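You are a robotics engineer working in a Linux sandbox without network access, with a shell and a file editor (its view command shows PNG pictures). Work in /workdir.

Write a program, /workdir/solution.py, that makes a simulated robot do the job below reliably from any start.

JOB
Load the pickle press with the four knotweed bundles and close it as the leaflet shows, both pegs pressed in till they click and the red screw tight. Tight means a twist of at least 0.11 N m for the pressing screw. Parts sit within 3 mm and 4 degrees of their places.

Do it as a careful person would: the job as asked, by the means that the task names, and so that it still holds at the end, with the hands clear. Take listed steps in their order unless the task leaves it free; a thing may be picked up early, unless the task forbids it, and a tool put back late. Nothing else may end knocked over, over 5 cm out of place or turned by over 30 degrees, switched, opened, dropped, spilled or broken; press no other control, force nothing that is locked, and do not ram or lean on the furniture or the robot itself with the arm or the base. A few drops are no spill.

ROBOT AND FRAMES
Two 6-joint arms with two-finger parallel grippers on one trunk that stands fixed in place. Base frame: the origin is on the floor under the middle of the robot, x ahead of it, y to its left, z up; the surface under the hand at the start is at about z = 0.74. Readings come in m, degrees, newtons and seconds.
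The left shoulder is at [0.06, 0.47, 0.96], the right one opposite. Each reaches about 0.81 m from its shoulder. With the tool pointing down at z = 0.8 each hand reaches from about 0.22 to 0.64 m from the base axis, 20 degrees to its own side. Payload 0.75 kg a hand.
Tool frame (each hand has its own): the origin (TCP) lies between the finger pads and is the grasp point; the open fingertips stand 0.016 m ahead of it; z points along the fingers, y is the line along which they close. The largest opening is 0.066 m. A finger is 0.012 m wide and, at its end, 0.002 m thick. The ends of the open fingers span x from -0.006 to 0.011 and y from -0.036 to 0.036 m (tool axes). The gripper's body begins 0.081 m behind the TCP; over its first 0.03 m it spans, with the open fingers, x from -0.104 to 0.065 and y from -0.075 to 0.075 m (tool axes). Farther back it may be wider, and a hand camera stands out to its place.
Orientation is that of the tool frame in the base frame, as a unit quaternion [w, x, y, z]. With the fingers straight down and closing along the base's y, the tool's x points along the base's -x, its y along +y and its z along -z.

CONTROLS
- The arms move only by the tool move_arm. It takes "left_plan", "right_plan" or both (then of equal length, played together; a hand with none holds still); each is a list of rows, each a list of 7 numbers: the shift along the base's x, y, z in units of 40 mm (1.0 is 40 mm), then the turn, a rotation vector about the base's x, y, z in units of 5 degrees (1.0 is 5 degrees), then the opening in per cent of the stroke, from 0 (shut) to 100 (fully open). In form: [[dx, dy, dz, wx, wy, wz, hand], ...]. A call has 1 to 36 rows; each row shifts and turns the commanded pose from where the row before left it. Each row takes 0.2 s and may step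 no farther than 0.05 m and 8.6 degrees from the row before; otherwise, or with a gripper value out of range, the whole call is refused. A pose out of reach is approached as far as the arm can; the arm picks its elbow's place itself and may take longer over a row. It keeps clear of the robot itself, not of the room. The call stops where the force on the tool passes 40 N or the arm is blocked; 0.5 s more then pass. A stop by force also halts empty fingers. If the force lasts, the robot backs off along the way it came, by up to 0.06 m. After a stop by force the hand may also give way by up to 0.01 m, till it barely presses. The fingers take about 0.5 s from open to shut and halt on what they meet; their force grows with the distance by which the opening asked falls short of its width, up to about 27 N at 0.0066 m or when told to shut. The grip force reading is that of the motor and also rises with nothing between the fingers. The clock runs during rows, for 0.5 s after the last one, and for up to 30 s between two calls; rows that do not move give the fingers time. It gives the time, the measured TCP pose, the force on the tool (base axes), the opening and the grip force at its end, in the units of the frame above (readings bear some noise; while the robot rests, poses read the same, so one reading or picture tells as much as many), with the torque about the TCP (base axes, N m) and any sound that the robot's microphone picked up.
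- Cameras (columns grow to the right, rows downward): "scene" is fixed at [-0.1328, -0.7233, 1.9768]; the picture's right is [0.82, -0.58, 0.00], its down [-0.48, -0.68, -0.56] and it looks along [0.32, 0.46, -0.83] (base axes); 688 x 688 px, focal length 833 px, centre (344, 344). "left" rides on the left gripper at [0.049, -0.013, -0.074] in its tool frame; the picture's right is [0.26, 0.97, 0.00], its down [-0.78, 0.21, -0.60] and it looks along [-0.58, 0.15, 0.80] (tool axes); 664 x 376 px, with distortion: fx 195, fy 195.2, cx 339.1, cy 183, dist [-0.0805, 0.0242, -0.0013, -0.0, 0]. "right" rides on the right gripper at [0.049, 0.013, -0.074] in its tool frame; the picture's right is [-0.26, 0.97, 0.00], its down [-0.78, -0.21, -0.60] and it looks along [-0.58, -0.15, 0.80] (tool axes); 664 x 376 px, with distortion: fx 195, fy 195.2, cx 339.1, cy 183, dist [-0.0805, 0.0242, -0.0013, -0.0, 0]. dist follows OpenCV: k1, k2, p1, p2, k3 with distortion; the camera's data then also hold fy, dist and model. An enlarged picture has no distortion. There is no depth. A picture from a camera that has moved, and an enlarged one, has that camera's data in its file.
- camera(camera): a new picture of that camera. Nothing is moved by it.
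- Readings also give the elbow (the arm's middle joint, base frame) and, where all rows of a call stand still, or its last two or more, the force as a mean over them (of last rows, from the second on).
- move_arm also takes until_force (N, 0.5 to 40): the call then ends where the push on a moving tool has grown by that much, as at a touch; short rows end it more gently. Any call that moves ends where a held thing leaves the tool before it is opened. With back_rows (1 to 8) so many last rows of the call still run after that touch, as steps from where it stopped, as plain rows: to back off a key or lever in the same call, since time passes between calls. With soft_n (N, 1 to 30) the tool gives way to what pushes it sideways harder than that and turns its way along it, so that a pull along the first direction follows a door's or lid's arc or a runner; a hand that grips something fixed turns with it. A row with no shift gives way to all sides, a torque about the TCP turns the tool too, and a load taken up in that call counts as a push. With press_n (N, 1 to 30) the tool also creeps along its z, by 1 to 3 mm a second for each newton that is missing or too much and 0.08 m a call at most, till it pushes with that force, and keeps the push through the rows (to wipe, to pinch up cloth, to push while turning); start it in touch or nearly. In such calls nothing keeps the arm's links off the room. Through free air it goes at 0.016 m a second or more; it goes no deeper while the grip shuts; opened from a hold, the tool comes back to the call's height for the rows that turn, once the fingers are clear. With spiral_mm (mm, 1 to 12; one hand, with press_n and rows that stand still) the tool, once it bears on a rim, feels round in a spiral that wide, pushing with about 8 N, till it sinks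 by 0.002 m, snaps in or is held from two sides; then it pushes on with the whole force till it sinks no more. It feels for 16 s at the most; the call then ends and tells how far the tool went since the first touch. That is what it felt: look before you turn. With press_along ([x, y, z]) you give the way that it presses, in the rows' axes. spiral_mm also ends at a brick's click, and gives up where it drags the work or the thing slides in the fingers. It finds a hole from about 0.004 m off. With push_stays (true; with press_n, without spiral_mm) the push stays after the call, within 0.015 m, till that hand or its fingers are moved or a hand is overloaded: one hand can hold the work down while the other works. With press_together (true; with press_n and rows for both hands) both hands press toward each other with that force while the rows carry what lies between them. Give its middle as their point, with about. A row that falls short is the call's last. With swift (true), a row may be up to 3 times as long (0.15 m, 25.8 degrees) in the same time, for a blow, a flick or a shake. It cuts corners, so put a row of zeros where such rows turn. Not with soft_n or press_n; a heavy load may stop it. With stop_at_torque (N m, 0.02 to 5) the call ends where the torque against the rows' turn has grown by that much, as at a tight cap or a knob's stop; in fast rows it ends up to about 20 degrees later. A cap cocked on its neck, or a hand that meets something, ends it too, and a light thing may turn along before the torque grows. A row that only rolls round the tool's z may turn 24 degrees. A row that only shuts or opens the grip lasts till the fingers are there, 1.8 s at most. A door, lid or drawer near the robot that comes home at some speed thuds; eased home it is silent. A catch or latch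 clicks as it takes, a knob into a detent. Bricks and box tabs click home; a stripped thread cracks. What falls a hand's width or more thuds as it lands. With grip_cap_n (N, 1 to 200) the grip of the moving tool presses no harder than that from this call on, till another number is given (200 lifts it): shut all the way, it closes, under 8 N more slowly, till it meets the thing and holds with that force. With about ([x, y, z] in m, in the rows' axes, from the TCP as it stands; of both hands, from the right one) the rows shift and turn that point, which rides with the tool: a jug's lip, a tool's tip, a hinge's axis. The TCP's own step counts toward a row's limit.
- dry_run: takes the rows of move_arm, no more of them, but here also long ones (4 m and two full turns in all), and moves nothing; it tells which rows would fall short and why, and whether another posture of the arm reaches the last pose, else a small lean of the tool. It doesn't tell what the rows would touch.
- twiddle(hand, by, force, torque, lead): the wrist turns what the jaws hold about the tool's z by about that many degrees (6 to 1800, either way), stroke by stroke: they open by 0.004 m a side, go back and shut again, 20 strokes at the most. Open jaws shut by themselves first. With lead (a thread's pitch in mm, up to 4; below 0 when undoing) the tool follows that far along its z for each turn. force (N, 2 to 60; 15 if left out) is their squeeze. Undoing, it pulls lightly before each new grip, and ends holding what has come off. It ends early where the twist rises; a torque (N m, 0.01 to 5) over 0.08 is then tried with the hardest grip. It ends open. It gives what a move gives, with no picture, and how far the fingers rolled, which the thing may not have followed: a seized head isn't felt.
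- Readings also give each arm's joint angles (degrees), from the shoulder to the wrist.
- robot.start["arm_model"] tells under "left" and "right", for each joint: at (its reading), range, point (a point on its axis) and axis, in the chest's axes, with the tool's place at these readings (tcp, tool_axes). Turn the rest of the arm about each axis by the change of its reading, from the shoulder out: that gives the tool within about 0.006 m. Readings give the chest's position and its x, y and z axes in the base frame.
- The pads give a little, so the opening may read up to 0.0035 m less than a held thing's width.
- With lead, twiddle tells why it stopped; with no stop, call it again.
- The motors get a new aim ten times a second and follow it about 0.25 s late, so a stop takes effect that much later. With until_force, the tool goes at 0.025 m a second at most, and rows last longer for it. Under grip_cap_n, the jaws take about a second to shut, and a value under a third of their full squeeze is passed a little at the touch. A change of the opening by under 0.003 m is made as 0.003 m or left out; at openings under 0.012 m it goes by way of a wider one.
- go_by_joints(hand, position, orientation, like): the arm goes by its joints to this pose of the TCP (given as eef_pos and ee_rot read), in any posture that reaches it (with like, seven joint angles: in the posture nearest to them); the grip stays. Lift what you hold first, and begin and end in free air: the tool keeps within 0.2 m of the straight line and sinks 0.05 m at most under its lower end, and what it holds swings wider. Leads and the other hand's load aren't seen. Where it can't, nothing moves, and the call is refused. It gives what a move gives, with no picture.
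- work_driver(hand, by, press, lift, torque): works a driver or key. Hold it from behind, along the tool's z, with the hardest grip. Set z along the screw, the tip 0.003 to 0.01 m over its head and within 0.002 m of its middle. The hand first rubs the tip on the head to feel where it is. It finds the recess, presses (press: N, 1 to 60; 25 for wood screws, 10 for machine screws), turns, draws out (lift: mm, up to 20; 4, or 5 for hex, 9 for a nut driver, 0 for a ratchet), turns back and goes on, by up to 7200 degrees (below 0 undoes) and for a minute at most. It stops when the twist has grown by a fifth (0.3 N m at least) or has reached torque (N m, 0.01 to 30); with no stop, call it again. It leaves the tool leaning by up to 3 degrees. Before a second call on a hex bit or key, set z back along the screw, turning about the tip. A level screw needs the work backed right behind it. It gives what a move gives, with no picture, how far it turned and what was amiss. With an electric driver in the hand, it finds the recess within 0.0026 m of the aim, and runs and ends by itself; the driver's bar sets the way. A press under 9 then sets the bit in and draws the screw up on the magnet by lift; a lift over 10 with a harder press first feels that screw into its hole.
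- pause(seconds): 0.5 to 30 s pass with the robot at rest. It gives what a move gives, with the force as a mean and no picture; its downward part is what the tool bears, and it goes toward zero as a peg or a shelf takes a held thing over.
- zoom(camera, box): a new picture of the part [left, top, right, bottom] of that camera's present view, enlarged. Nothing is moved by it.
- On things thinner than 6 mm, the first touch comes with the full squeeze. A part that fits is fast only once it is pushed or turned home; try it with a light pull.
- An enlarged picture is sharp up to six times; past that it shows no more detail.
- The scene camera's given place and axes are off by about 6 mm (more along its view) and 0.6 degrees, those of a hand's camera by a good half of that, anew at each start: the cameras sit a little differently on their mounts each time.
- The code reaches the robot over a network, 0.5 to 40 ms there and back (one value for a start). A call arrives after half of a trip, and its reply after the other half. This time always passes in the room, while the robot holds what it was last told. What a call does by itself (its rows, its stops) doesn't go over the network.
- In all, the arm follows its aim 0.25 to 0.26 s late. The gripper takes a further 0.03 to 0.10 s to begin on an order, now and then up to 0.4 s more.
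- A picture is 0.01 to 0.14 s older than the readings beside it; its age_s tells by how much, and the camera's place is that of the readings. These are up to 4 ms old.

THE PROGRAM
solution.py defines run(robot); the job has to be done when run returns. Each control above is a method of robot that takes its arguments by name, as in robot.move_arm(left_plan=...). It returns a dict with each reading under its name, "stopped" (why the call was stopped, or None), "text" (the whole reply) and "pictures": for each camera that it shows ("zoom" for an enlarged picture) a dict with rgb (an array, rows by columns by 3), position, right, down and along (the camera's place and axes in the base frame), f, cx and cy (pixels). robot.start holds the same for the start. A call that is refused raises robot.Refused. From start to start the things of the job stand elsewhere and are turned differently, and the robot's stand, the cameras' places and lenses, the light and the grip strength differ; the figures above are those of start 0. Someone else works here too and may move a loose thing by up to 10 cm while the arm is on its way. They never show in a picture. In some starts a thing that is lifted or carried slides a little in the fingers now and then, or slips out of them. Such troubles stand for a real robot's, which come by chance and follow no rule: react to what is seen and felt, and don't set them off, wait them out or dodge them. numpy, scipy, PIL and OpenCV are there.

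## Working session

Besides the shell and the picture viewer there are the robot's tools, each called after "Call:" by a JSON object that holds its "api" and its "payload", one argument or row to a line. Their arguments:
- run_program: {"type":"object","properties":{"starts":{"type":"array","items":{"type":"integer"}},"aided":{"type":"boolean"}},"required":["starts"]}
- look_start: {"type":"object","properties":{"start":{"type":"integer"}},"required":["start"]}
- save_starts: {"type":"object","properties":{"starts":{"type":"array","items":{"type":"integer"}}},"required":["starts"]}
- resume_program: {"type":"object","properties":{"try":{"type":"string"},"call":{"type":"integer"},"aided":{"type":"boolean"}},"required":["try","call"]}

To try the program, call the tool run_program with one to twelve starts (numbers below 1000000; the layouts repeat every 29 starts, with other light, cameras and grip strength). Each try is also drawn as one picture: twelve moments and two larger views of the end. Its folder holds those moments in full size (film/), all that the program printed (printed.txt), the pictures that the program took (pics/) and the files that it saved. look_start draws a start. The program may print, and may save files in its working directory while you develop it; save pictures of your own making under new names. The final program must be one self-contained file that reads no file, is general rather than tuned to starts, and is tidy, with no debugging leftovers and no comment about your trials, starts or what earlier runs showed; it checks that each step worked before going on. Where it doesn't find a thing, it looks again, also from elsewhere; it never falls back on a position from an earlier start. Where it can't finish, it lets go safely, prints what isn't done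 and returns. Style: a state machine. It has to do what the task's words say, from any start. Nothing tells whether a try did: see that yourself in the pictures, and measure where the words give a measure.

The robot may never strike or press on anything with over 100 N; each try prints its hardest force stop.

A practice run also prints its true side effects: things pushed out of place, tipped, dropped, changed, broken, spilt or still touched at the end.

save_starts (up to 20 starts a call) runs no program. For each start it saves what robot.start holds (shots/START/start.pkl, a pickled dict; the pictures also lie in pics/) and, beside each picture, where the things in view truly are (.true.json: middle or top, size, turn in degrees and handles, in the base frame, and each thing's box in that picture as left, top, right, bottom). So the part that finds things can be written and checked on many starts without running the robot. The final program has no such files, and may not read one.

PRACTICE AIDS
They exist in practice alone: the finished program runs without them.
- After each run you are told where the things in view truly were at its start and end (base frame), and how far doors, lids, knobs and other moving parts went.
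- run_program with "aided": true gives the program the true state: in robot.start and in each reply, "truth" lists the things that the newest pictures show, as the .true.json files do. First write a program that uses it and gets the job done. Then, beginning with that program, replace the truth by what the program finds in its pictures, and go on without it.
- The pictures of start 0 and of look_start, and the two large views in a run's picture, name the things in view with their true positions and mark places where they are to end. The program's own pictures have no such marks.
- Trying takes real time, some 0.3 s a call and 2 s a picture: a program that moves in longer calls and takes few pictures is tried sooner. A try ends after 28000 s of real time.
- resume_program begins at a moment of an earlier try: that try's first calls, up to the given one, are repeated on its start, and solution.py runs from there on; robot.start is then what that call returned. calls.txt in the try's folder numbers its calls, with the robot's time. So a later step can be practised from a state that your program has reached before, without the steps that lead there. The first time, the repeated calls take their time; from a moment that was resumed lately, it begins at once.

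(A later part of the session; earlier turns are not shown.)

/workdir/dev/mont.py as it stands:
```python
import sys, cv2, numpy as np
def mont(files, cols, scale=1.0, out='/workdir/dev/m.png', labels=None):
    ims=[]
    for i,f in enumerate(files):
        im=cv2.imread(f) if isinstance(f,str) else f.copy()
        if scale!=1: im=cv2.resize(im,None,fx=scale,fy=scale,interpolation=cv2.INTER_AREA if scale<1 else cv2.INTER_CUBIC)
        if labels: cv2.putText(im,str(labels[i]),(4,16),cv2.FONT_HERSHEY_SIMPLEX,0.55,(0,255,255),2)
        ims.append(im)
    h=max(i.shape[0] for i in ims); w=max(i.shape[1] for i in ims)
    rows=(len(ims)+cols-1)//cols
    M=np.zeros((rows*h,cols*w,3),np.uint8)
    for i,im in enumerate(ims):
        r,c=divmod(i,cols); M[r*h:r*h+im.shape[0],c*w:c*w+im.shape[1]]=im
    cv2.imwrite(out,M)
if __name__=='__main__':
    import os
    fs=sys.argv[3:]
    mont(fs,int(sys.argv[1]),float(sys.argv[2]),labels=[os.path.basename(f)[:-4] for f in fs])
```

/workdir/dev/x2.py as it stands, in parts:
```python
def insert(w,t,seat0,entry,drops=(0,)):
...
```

View /workdir/dev/m.png

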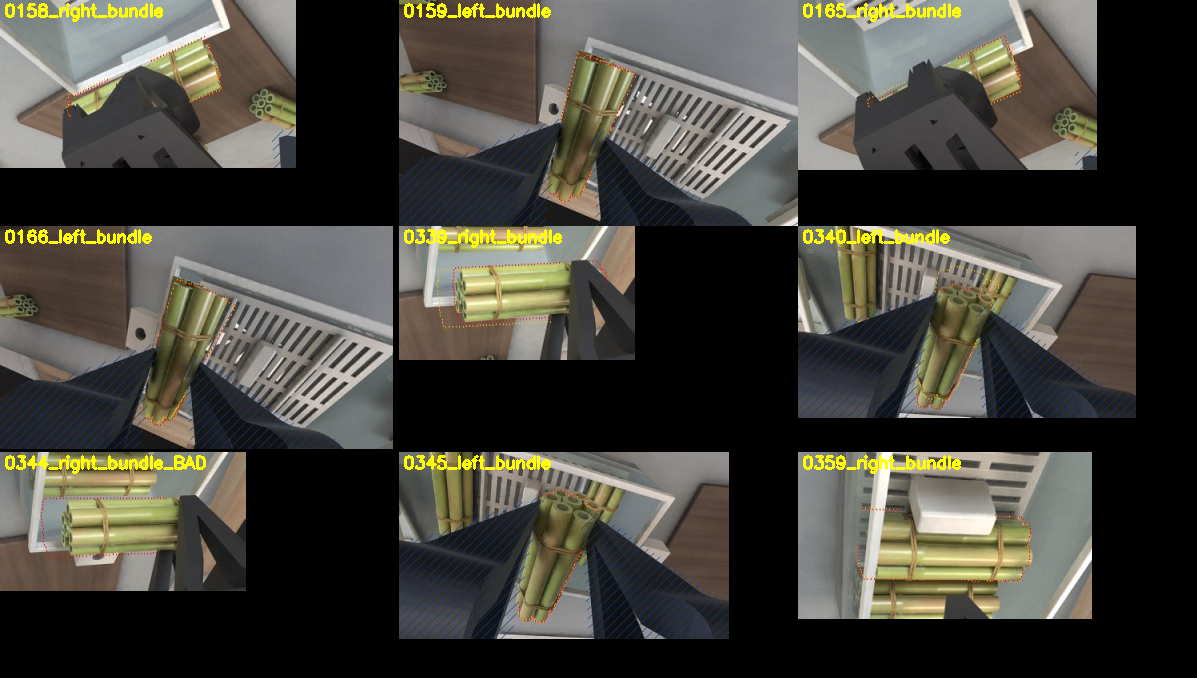

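```bash
cd /workdir; grep "SIGHT\|REVIEW\|TOOK" runs/043_start4/dev.txt | cut -c1-120; awk '/^\[3[23][0-9] /' runs/043_start4/dev.txt | grep  "measure" | cut -c1-150
```

```text
[50 66] TOOK tub left yaw lean roll 180 0 0 cost 0.4
[76 104] TOOK grid left yaw lean roll -90 9 0 cost 0.5
[87 120] SIGHT grid [-1.3 -0.2 77.9] yaw 0.1 tilt 0.9 TRUE [ 0.2 -1.  74. ] yaw 0 tilt 2
[92 123] SIGHT grid [-1.4 -1.3 73.5] yaw 0.1 tilt 0.1 TRUE [ 1.4 -1.8 70. ] yaw 1 tilt 1
[99 130] SIGHT grid [-1.2 -0.9 72.2] yaw -0.3 tilt 0.3 TRUE [ 1.2 -0.8 68. ] yaw 0 tilt 1
[104 132] SIGHT grid [-1.7 -0.8 72.4] yaw -0.3 tilt 0.2 TRUE [ 1.2 -0.8 69. ] yaw 0 tilt 1
[112 141] SIGHT grid [-1.7 -1.8 72.6] yaw 0.1 tilt 0.1 TRUE [ 0.4 -2.  69. ] yaw 0 tilt 1
[120 150] SIGHT grid [-0.8  0.3 72.9] yaw -0.1 tilt 0.5 TRUE [ 2.   0.4 69. ] yaw 0 tilt 0
[134 169] REVIEW grid [ 1.2 -0.3  3.7] yaw 0.3 tilt 0.2 TRUE [1.  0.2 4. ] yaw 1 tilt 0
[148 206] TOOK bundle left yaw lean roll 90 0 23 cost 3.9
[159 223] SIGHT bundle [61.1 -1.2 96.1] yaw 0.1 tilt 1.3 TRUE [60.2 -0.5 97. ] yaw 0 tilt 4
[166 230] SIGHT bundle [57.6  0.4 88. ] yaw -2.9 tilt 5.0 TRUE [57.1 -0.1 87. ] yaw 1 tilt 3
[171 233] SIGHT bundle [58.8 -0.8 86.4] yaw 0.2 tilt 0.4 TRUE [58.2 -0.9 86. ] yaw 4 tilt 3
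[178 240] SIGHT bundle [58.7 -1.  87.1] yaw -0.4 tilt 0.5 TRUE [58.2 -0.9 86. ] yaw 3 tilt 3
[185 247] SIGHT bundle [59.1 -0.9 86.4] yaw -0.1 tilt 0.3 TRUE [59.2 -0.7 85. ] yaw 4 tilt 3
[203 272] SIGHT bundle [60.9 -0.  93.8] yaw 0.2 tilt 1.4 TRUE [58.8  1.3 96. ] yaw 0 tilt 5
[208 275] SIGHT bundle [58.9 -1.3 86.2] yaw -0.1 tilt 0.5 TRUE [57.1 -0.1 89. ] yaw 0 tilt 4
[213 278] SIGHT bundle [58.2 -0.2 89.3] yaw -1.9 tilt 5.0 TRUE [57.9  1.1 90. ] yaw 0 tilt 4
[218 281] SIGHT bundle [60.   1.  85.7] yaw 1.8 tilt 1.2 TRUE [58.1  0.1 87. ] yaw 2 tilt 2
[226 290] SIGHT bundle [58.9 -0.7 86.9] yaw -0.2 tilt 0.3 TRUE [57.5 -2.1 88. ] yaw 0 tilt 3
[234 298] SIGHT bundle [58.1 -0.5 86.4] yaw -0.1 tilt 0.1 TRUE [56.5 -2.3 88. ] yaw 0 tilt 4
[239 301] SIGHT bundle [58.9 -0.9 87. ] yaw -0.1 tilt 0.3 TRUE [57.5 -2.1 88. ] yaw 0 tilt 4
[255 321] REVIEW bundle [60.3 -1.8 21.4] yaw -0.3 tilt 0.1 TRUE [59.4 -1.7 22. ] yaw 0 tilt 0
[270 366] TOOK bundle left yaw lean roll -90 0 23 cost 3.5
[281 381] SIGHT bundle [-63.   -2.1  90.9] yaw -0.2 tilt 2.1 TRUE [-61.   -0.7  97. ] yaw 0 tilt 4
[293 392] SIGHT bundle [-60.5   0.2  97. ] yaw -0.0 tilt 0.4 TRUE [-60.   -0.5 100. ] yaw 0 tilt 3
[298 395] SIGHT bundle [-61.1  -0.4  86.9] yaw -0.2 tilt 0.3 TRUE [-61.   -0.7  90. ] yaw 0 tilt 2
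[312 412] REVIEW bundle [-62.2  -0.7  21.5] yaw 0.7 tilt 0.2 TRUE [-63.  -1.  22.] yaw 1 tilt 0
[329 454] TOOK bundle left yaw lean roll 90 0 0 cost 1.5
[340 473] SIGHT bundle [23.2 -2.9 92. ] yaw -0.0 tilt 1.1 TRUE [22.2  1.3 95. ] yaw 1 tilt 1
[345 476] SIGHT bundle [22.6 -0.9 85.4] yaw -0.3 tilt 0.5 TRUE [20.8  3.  89. ] yaw 1 tilt 1
[359 492] REVIEW bundle [23.   3.4 21.6] yaw 0.2 tilt 0.6 TRUE [22.8  3.4 22. ] yaw 0 tilt 0
[321 444]  measure left bundle span 5/1 match 0.90 shown 1.00 surp 0.7 [ 0.6 -0.5  0.2  0.2  0.3 -0.2] err [ 1.3  0.9 -2. ] yaw -0.1
[326 452]  measure left bundle span 5/1 match 0.87 shown 1.00 surp 0.7 [-0.  -0.5 -0.3  0.1  0.3 -0.2] err [ 0.8  0.8 -2.5] yaw -0.2
[329 454]  measure left bundle span 5/6 match 0.78 shown 0.59 surp 1.8 [-1.2 -1.6  0.3  0.4 -0.7 -1.4] err [-0.7  0.3 -1.5] yaw -0.2
[331 459]  measure right tub span 22/4 match 0.66 shown 0.80 surp 3.7 [  4.7 -18.4  -4.3  -2.1   1.9   0.6] err [  4.6 -22.8  -4. ] yaw 1.3
[333 467]  measure left tub span 23/5 match 0.99 shown 0.84 surp 0.8 [ 2.7  4.4 -1.6  0.1 -0.3  0.1] err [ 2.7 -0.1 -1.3] yaw 0.6
[337 473]  measure right tub span 6/1 match 0.66 shown 0.55 surp 1.0 [ 0.5 -0.5  0.5  0.1  0.3  0.1] err [ 0.7 -4.7  0.8] yaw 0.7
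[338 473]  measure left tub span 7/2 match 0.96 shown 0.62 surp 0.5 [ 0.3  0.3  0.6 -0.2 -0.1 -0.1] err [ 0.5 -3.9  0.9] yaw 0.4
[339 473]  measure right bundle span 9/2 match 0.43 shown 0.71 surp 2.2 [ 0.1  3.5 -4.5  0.  -0.8  0. ] err [ 3.  -0.  -4.9] yaw -0.4
```

```bash
cd /workdir; V=runs/043_start4/v; ls $V | grep -E "^03[23]|^034" | tr '\n' ' '; python3 - <<'EOF'
import sys; sys.path.insert(0,'dev')
from mont import mont
import cv2
V='runs/043_start4/v/'
ims=[cv2.imread(V+f) for f in ('0326_left_bundle.jpg','0345_left_bundle.jpg','0331_right_tub.jpg','0343_left_tub.jpg')]
ims=[cv2.resize(i,None,fx=700/i.shape[1],fy=700/i.shape[1],interpolation=cv2.INTER_CUBIC) for i in ims]
mont(ims,2)
EOF
```

```text
0321_left_bundle.jpg 0326_left_bundle.jpg 0329_left_bundle.jpg 0331_right_tub.jpg 0333_left_tub.jpg 0337_right_tub.jpg 0338_left_tub.jpg 0339_right_bundle.jpg 0340_left_bundle.jpg 0342_right_tub.jpg 0343_left_tub.jpg 0344_right_bundle_BAD.jpg 0345_left_bundle.jpg 
```

View /workdir/dev/m.png

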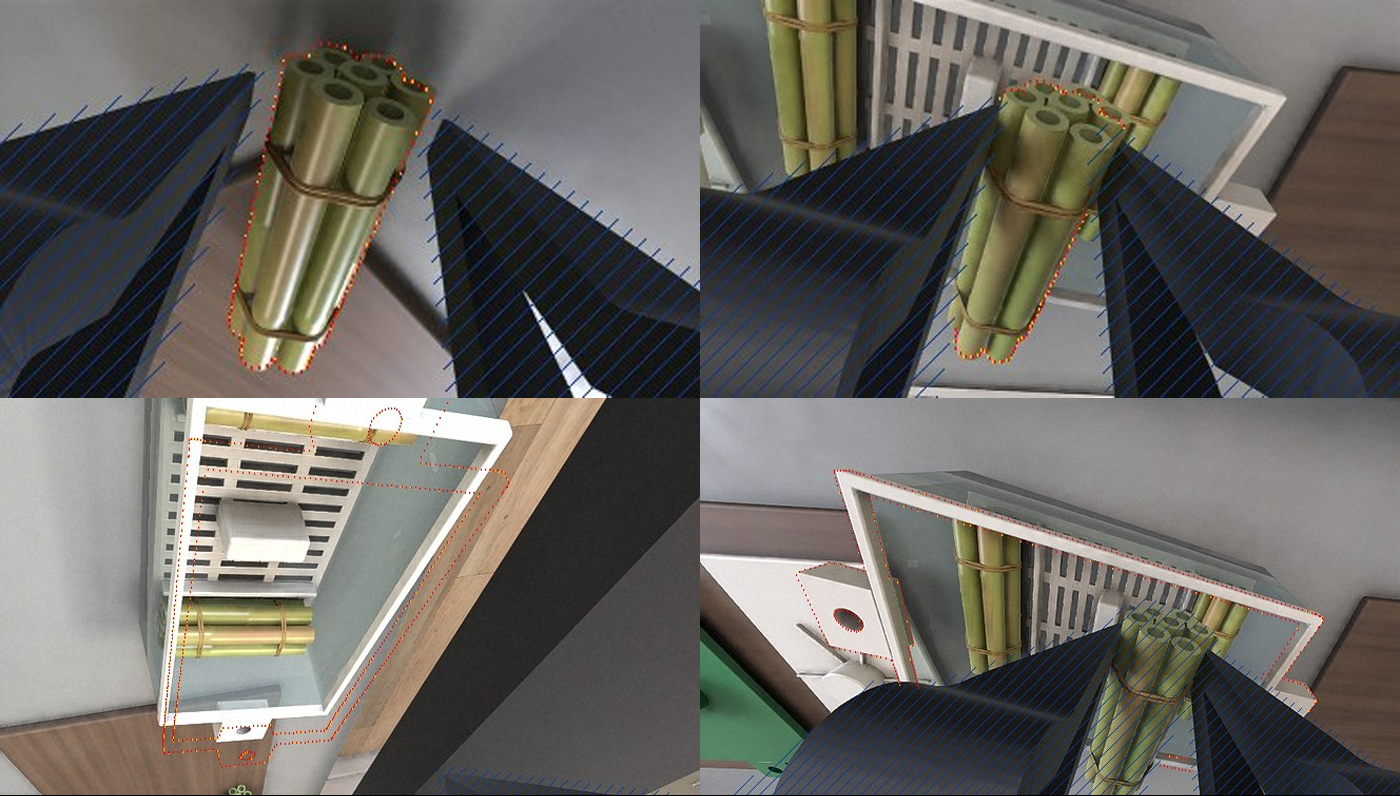

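```bash
cd /workdir; wc -l src/*.py; cat src/a_geometry.py src/b_shapes.py
```

```text
   119 src/a_geometry.py
   158 src/b_shapes.py
   250 src/c_vision.py
   184 src/d_arm.py
   220 src/e_map.py
   222 src/f_eyes.py
   245 src/g_planner.py
   295 src/h_skills.py
   475 src/i_job.py
  2168 total
from contextlib import suppress
from copy import copy
from enum import Enum
from functools import cached_property, lru_cache

import cv2
import numpy as np
from scipy.spatial.transform import Rotation

MM = 0.001
X, Y, UP = np.eye(3)


# ---------------------------------------------------------------- poses

def norm(v):
    return np.linalg.norm(v, axis=-1)


def unit(v):
    v = np.asarray(v, float)
    return v / np.maximum(norm(v), 1e-12)[..., None]


def turn(vector):
    """Rotation matrix of a rotation vector in radians."""
    return cv2.Rodrigues(np.asarray(vector, float).reshape(3, 1))[0]


def turn_vector(rot):
    return Rotation.from_matrix(rot).as_rotvec()


def pose(rot=None, at=(0.0, 0.0, 0.0)):
    out = np.eye(4)
    if rot is not None:
        out[:3, :3] = rot
    out[:3, 3] = at
    return out


def shift(x=0.0, y=0.0, z=0.0):
    """The pose that only shifts, by so many millimetres."""
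    return pose(at=np.array([x, y, z]) * MM)


def spin(axis, degrees):
    """The pose that only turns."""
    return pose(turn(unit(axis) * np.radians(degrees)))


def moved(t, by):
    out = np.array(t)
    out[..., :3, 3] += by
    return out


def turned(t, axis, degrees):
    """A pose turned about its own origin, round an axis of the outer frame."""
    return pose(spin(axis, degrees)[:3, :3] @ t[:3, :3], t[:3, 3])


def nudged(t, twist):
    """A pose shifted by twist[:3] and turned about its own origin by twist[3:]."""
    return pose(turn(twist[3:]) @ t[:3, :3], t[:3, 3] + twist[:3])


def twist_to(a, b):
    """The twist that nudges pose a to pose b."""
    return np.r_[b[:3, 3] - a[:3, 3], turn_vector(b[:3, :3] @ a[:3, :3].T)]


def inverse(t):
    return pose(t[:3, :3].T, -t[:3, :3].T @ t[:3, 3])


def apply(t, points):
    return np.asarray(points, float) @ np.swapaxes(t[..., :3, :3], -1, -2) + (
        t[:3, 3] if t.ndim == 2 else t[..., None, :3, 3])


def yaw_of(t):
    return np.degrees(np.arctan2(t[1, 0], t[0, 0]))


def angle_between(a, b):
    return np.degrees(np.arccos(np.clip((unit(a) * unit(b)).sum(-1), -1.0, 1.0)))


def align(a, b):
    """The smallest rotation that takes direction a to direction b."""
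    return spin(np.cross(a, b) + 1e-12, angle_between(a, b))[:3, :3]


def gap(a, b):
    """Distance (m) and angle (degrees) between two poses."""
    twist = twist_to(a, b)
    return norm(twist[:3]), np.degrees(norm(twist[3:]))


def blend(a, b, share):
    return nudged(a, share * twist_to(a, b))


def spread(along, about, axes=None):
    """Covariance of a twist, from deviations in mm along and in degrees about three axes."""
    sigma = np.r_[np.broadcast_to(along, 3) * MM, np.radians(np.broadcast_to(about, 3))]
    frame = np.kron(np.eye(2), np.eye(3) if axes is None else axes[:3, :3])
    return frame @ np.diag(sigma ** 2) @ frame.T


def box_distance(at, boxes, points):
    """Distance from each point to the nearest of some boxes (low and high corners in the frame at)."""
    local = (np.asarray(points, np.float32) - np.float32(at[:3, 3])) @ np.float32(at[:3, :3])
    nearest = np.inf
    for low, high in np.float32(boxes):
        beyond = np.maximum(low - local, local - high)
        nearest = np.minimum(nearest, norm(np.maximum(beyond, 0)) + np.minimum(beyond.max(-1), 0))
    return nearest


# ---------------------------------------------------------------- shapes (sizes in mm)

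TABLE = 0.74
BOARD_TOP = TABLE + 8 * MM


def block(x, y, z):
    """Corners of a box. A single number stands for the range from minus to plus that."""
    x, y, z = [(-side, side) if np.isscalar(side) else side for side in (x, y, z)]
    return np.array([[a, b, c] for a in x for b in y for c in z]) * MM


def ring(radius, z, x=0.0, y=0.0, corners=36):
    angle = np.arange(corners) * 2 * np.pi / corners
    return np.column_stack([x + radius * np.cos(angle), y + radius * np.sin(angle),
                            np.full(corners, z)]) * MM


def rod(radius, z, x=0.0, y=0.0, corners=36):
    return np.vstack([ring(radius, end, x, y, corners) for end in z])


def bevelled_rod(radius, z, bevel):
    return np.vstack([rod(radius - bevel, z), rod(radius, (z[0] + bevel, z[1] - bevel))])


def rounded(halves, radius):
    """A box with rounded edges."""
    ways = unit([way for way in np.ndindex(3, 3, 3) if any(way)])
    octant = np.subtract(halves, radius) + radius * ways
    return np.vstack([octant * signs for signs in block(1, 1, 1)])


def lattice(piece, spacing):
    """Points on the surface of a piece with eight corners in the order that block gives them."""
    corners = piece.reshape(2, 2, 2, 3)
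    counts = [int(norm(np.diff(corners, axis=axis)).max() / spacing) + 2 for axis in range(3)]
    shares = np.stack(np.meshgrid(*[np.linspace(0, 1, count) for count in counts]), -1).reshape(-1, 3)
    shares = shares[((shares == 0) | (shares == 1)).any(1)]
    weights = np.stack([1 - shares, shares], 1)
    return np.einsum("ni,nj,nk,ijkd->nd", weights[..., 0], weights[..., 1], weights[..., 2], corners)


class Shape:
    """What a kind of thing looks like and what room it takes.

    tones: weights of the log colours in which it stands out from its surroundings, the surest first
    solids: convex pieces whose union gives its outline; holes: dark rings on its upper faces
    rest: its pose when it lies on a surface at height 0; period: yaw after which it looks the same
    unseen: pieces that take room but show no outline; grain: the finest detail worth a pixel
    lit: the pieces that show instead where only the upper faces catch the light
    """

    def __init__(self, tones, solids, holes=(), rest=np.eye(4), period=180, unseen=(), grain=0.2, lit=None):
        self.tones, self.solids, self.holes = np.atleast_2d(tones), solids, holes
        self.guises = [self] if lit is None else [Shape(tones, lit, holes), self]
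        self.rest, self.period, self.grain = rest, period, grain * MM
        self.boxes = np.array([[piece.min(0), piece.max(0)] for piece in [*solids, *unseen]])
        self.opaque = self.boxes[:len(solids)]
        self.points = np.vstack(solids)
        self.radius = norm(self.points).max()
        self.bounds = block(*np.array([self.points.min(0), self.points.max(0)]).T / MM)

    @cached_property
    def blocks(self):
        return [block(*box.T / MM) for box in self.boxes]

    @cached_property
    def skin(self):
        """Points all over the room that it takes."""
        return np.vstack([lattice(piece, 15 * MM) for piece in self.blocks])


WHITE, GREEN, RED, STALK, WOOD = np.array(
    [(1 / 3, 1 / 3, 1 / 3), (-1, 1, 0), (0.5, -0.5, 0), (0.1, 0.7, -0.8), (0.7, -0.5, -0.7)])

LUG = 96


def tub_walls(z):
    return [block(84, (50, 54), z), block(84, (-54, -50), z),
            block((80, 84), 54, z), block((-84, -80), 54, z)]


def lugs(z):
    return [block((84, 108), 16, z), block((-108, -84), 16, z)]


def stalks():
    """Six stalks in a hexagon round a core, lying along y."""
    outer = [rod(4.93, (-43, 43), 10 * np.cos(a), 10 * np.sin(a), 12) for a in np.radians(range(0, 360, 60))]
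    return [apply(spin(X, 90), piece) for piece in outer + [rod(9, (-41, 41), corners=6)]]


TUB = Shape(WHITE, tub_walls((61, 66)) + lugs((52.5, 66)), [ring(4.75, 66, x) for x in (-LUG, LUG)],
            unseen=tub_walls((0, 61)) + [block(84, 54, (0, 4))], lit=tub_walls((65.9, 66)) + lugs((65.9, 66)))
GRID = Shape(WHITE, [block(78, 48, (0, 4)), block(6, 20, (4, 26))],
             unseen=[block((40, 43), 45, (4, 12)), block((-43, -40), 45, (4, 12))],
             lit=[block(78, 48, (3.9, 4)), block(6, 20, (4, 26))])
PLATE = Shape(WHITE, [block(78, 48, (0, 4.5)), rod(14, (4.5, 21))],
              lit=[block(78, 48, (4.4, 4.5)), rod(14, (4.5, 21))])
LID = Shape(GREEN, [block(84, 54, (5.5, 10)), block(108, 16, (5.5, 10)), rod(19, (10, 26))],
            [ring(5.1, 10, x) for x in (-LUG, LUG)] + [ring(8.2, 26)])
LID_SEAT = shift(z=60.5)
LIDDED_TUB = Shape(GREEN, [apply(LID_SEAT, piece) for piece in LID.solids],
                   [apply(LID_SEAT, hole) for hole in LID.holes], unseen=[block(84, 54, (0, 66))] + lugs((52.5, 66)))
BUNDLE = Shape([STALK, GREEN, 0.4 * WHITE], stalks(), rest=shift(z=13.66), grain=0.5)
PEG = Shape([WHITE, GREEN, -0.4 * WHITE],
            [bevelled_rod(10.05, (-7.5, 7.5), 0.6), bevelled_rod(4.45, (-23.3, -6), 1.1)],
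            rest=shift(z=10) @ spin(X, 90), period=360, grain=0.25)
SCREW = Shape(RED, [bevelled_rod(12.8, (-9, 9), 0.6), rounded((28, 7, 7.9), 3.8) + 0.6 * MM * UP,
                    bevelled_rod(7.2, (-39.6, -7), 1.3)],
              rest=shift(z=13) @ spin(X, 90), period=360, grain=0.4)
BUNDLE_BOARD = Shape(WOOD, [block(125, 110, (0, 8))], grain=0.8)
SOCKETS = ((-82, 9.5, 4.8, 23), (-26, 9.5, 4.8, 23), (57, 14, 8.3, 28))
PRESS_BOARD = Shape(WOOD, [block(160, 115, (0, 8))], [ring(bore, top, 123, y) for y, _, bore, top in SOCKETS],
                    period=360, unseen=[rod(radius, (8, top), 123, y) for y, radius, _, top in SOCKETS], grain=0.8)
LEAFLET = Shape(WHITE, [block(210, (0, 303), (-2, 0))], rest=spin(X, 61), period=360,
                unseen=[block(200, (0, 290), (-170, 0))], grain=1.5)
ROBOT_BODY = Shape(WHITE, [block((-400, 178), 650, (700, 820))]
                   + [block((-40, 160), (y - 100, y + 100), (820, 1030)) for y in (-470, 470)])
FOREARM = Shape(-WHITE, [block((-30, 330), 35, 35)])
NEXT_TABLE = Shape(WHITE, [block((-200, 500), (-1200, -645), (0, 280))])


def fingers(width, backs=(0, 64), margin=0.0):
    """The two fingers in the tool frame at an opening (m), between two distances from their tips."""
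    pieces = []
    for side in (1, -1):
        corners = []
        for back in (backs[0] - margin, backs[1]):
            inner = width / 2 / MM
            for x in (-2.1 - 0.32 * back - margin, 7.7 + 0.218 * back + margin):
                for y in (inner + 0.083 * back - margin, inner + 1.64 + 0.4 * back + margin):
                    corners.append([x, side * y, 16 - back])
        pieces.append(np.array(corners) * MM)
    return pieces


def finger_roots(width):
    inner = width / 2 / MM
    return [block(27, (side * (inner + 1), side * (inner + 25)), (-85, -47)) for side in (1, -1)]


HAND_BODY = [block(24, 75, (-125, -81)), block((-104, 65), 30, (-111, -81)),
             block((-135, 65), 36, (-160, -111)), block(45, 45, (-230, -160))]


@lru_cache(maxsize=64)
def hand_shape(width):
    stretches = [fingers(width, backs) for backs in ((0, 12), (12, 28), (28, 46), (46, 64))]
    return Shape(-WHITE, HAND_BODY + finger_roots(width) + sum(stretches, []))


def grown(piece, margin):
    return piece + margin * np.sign(np.round(piece - piece.mean(0), 6))
```

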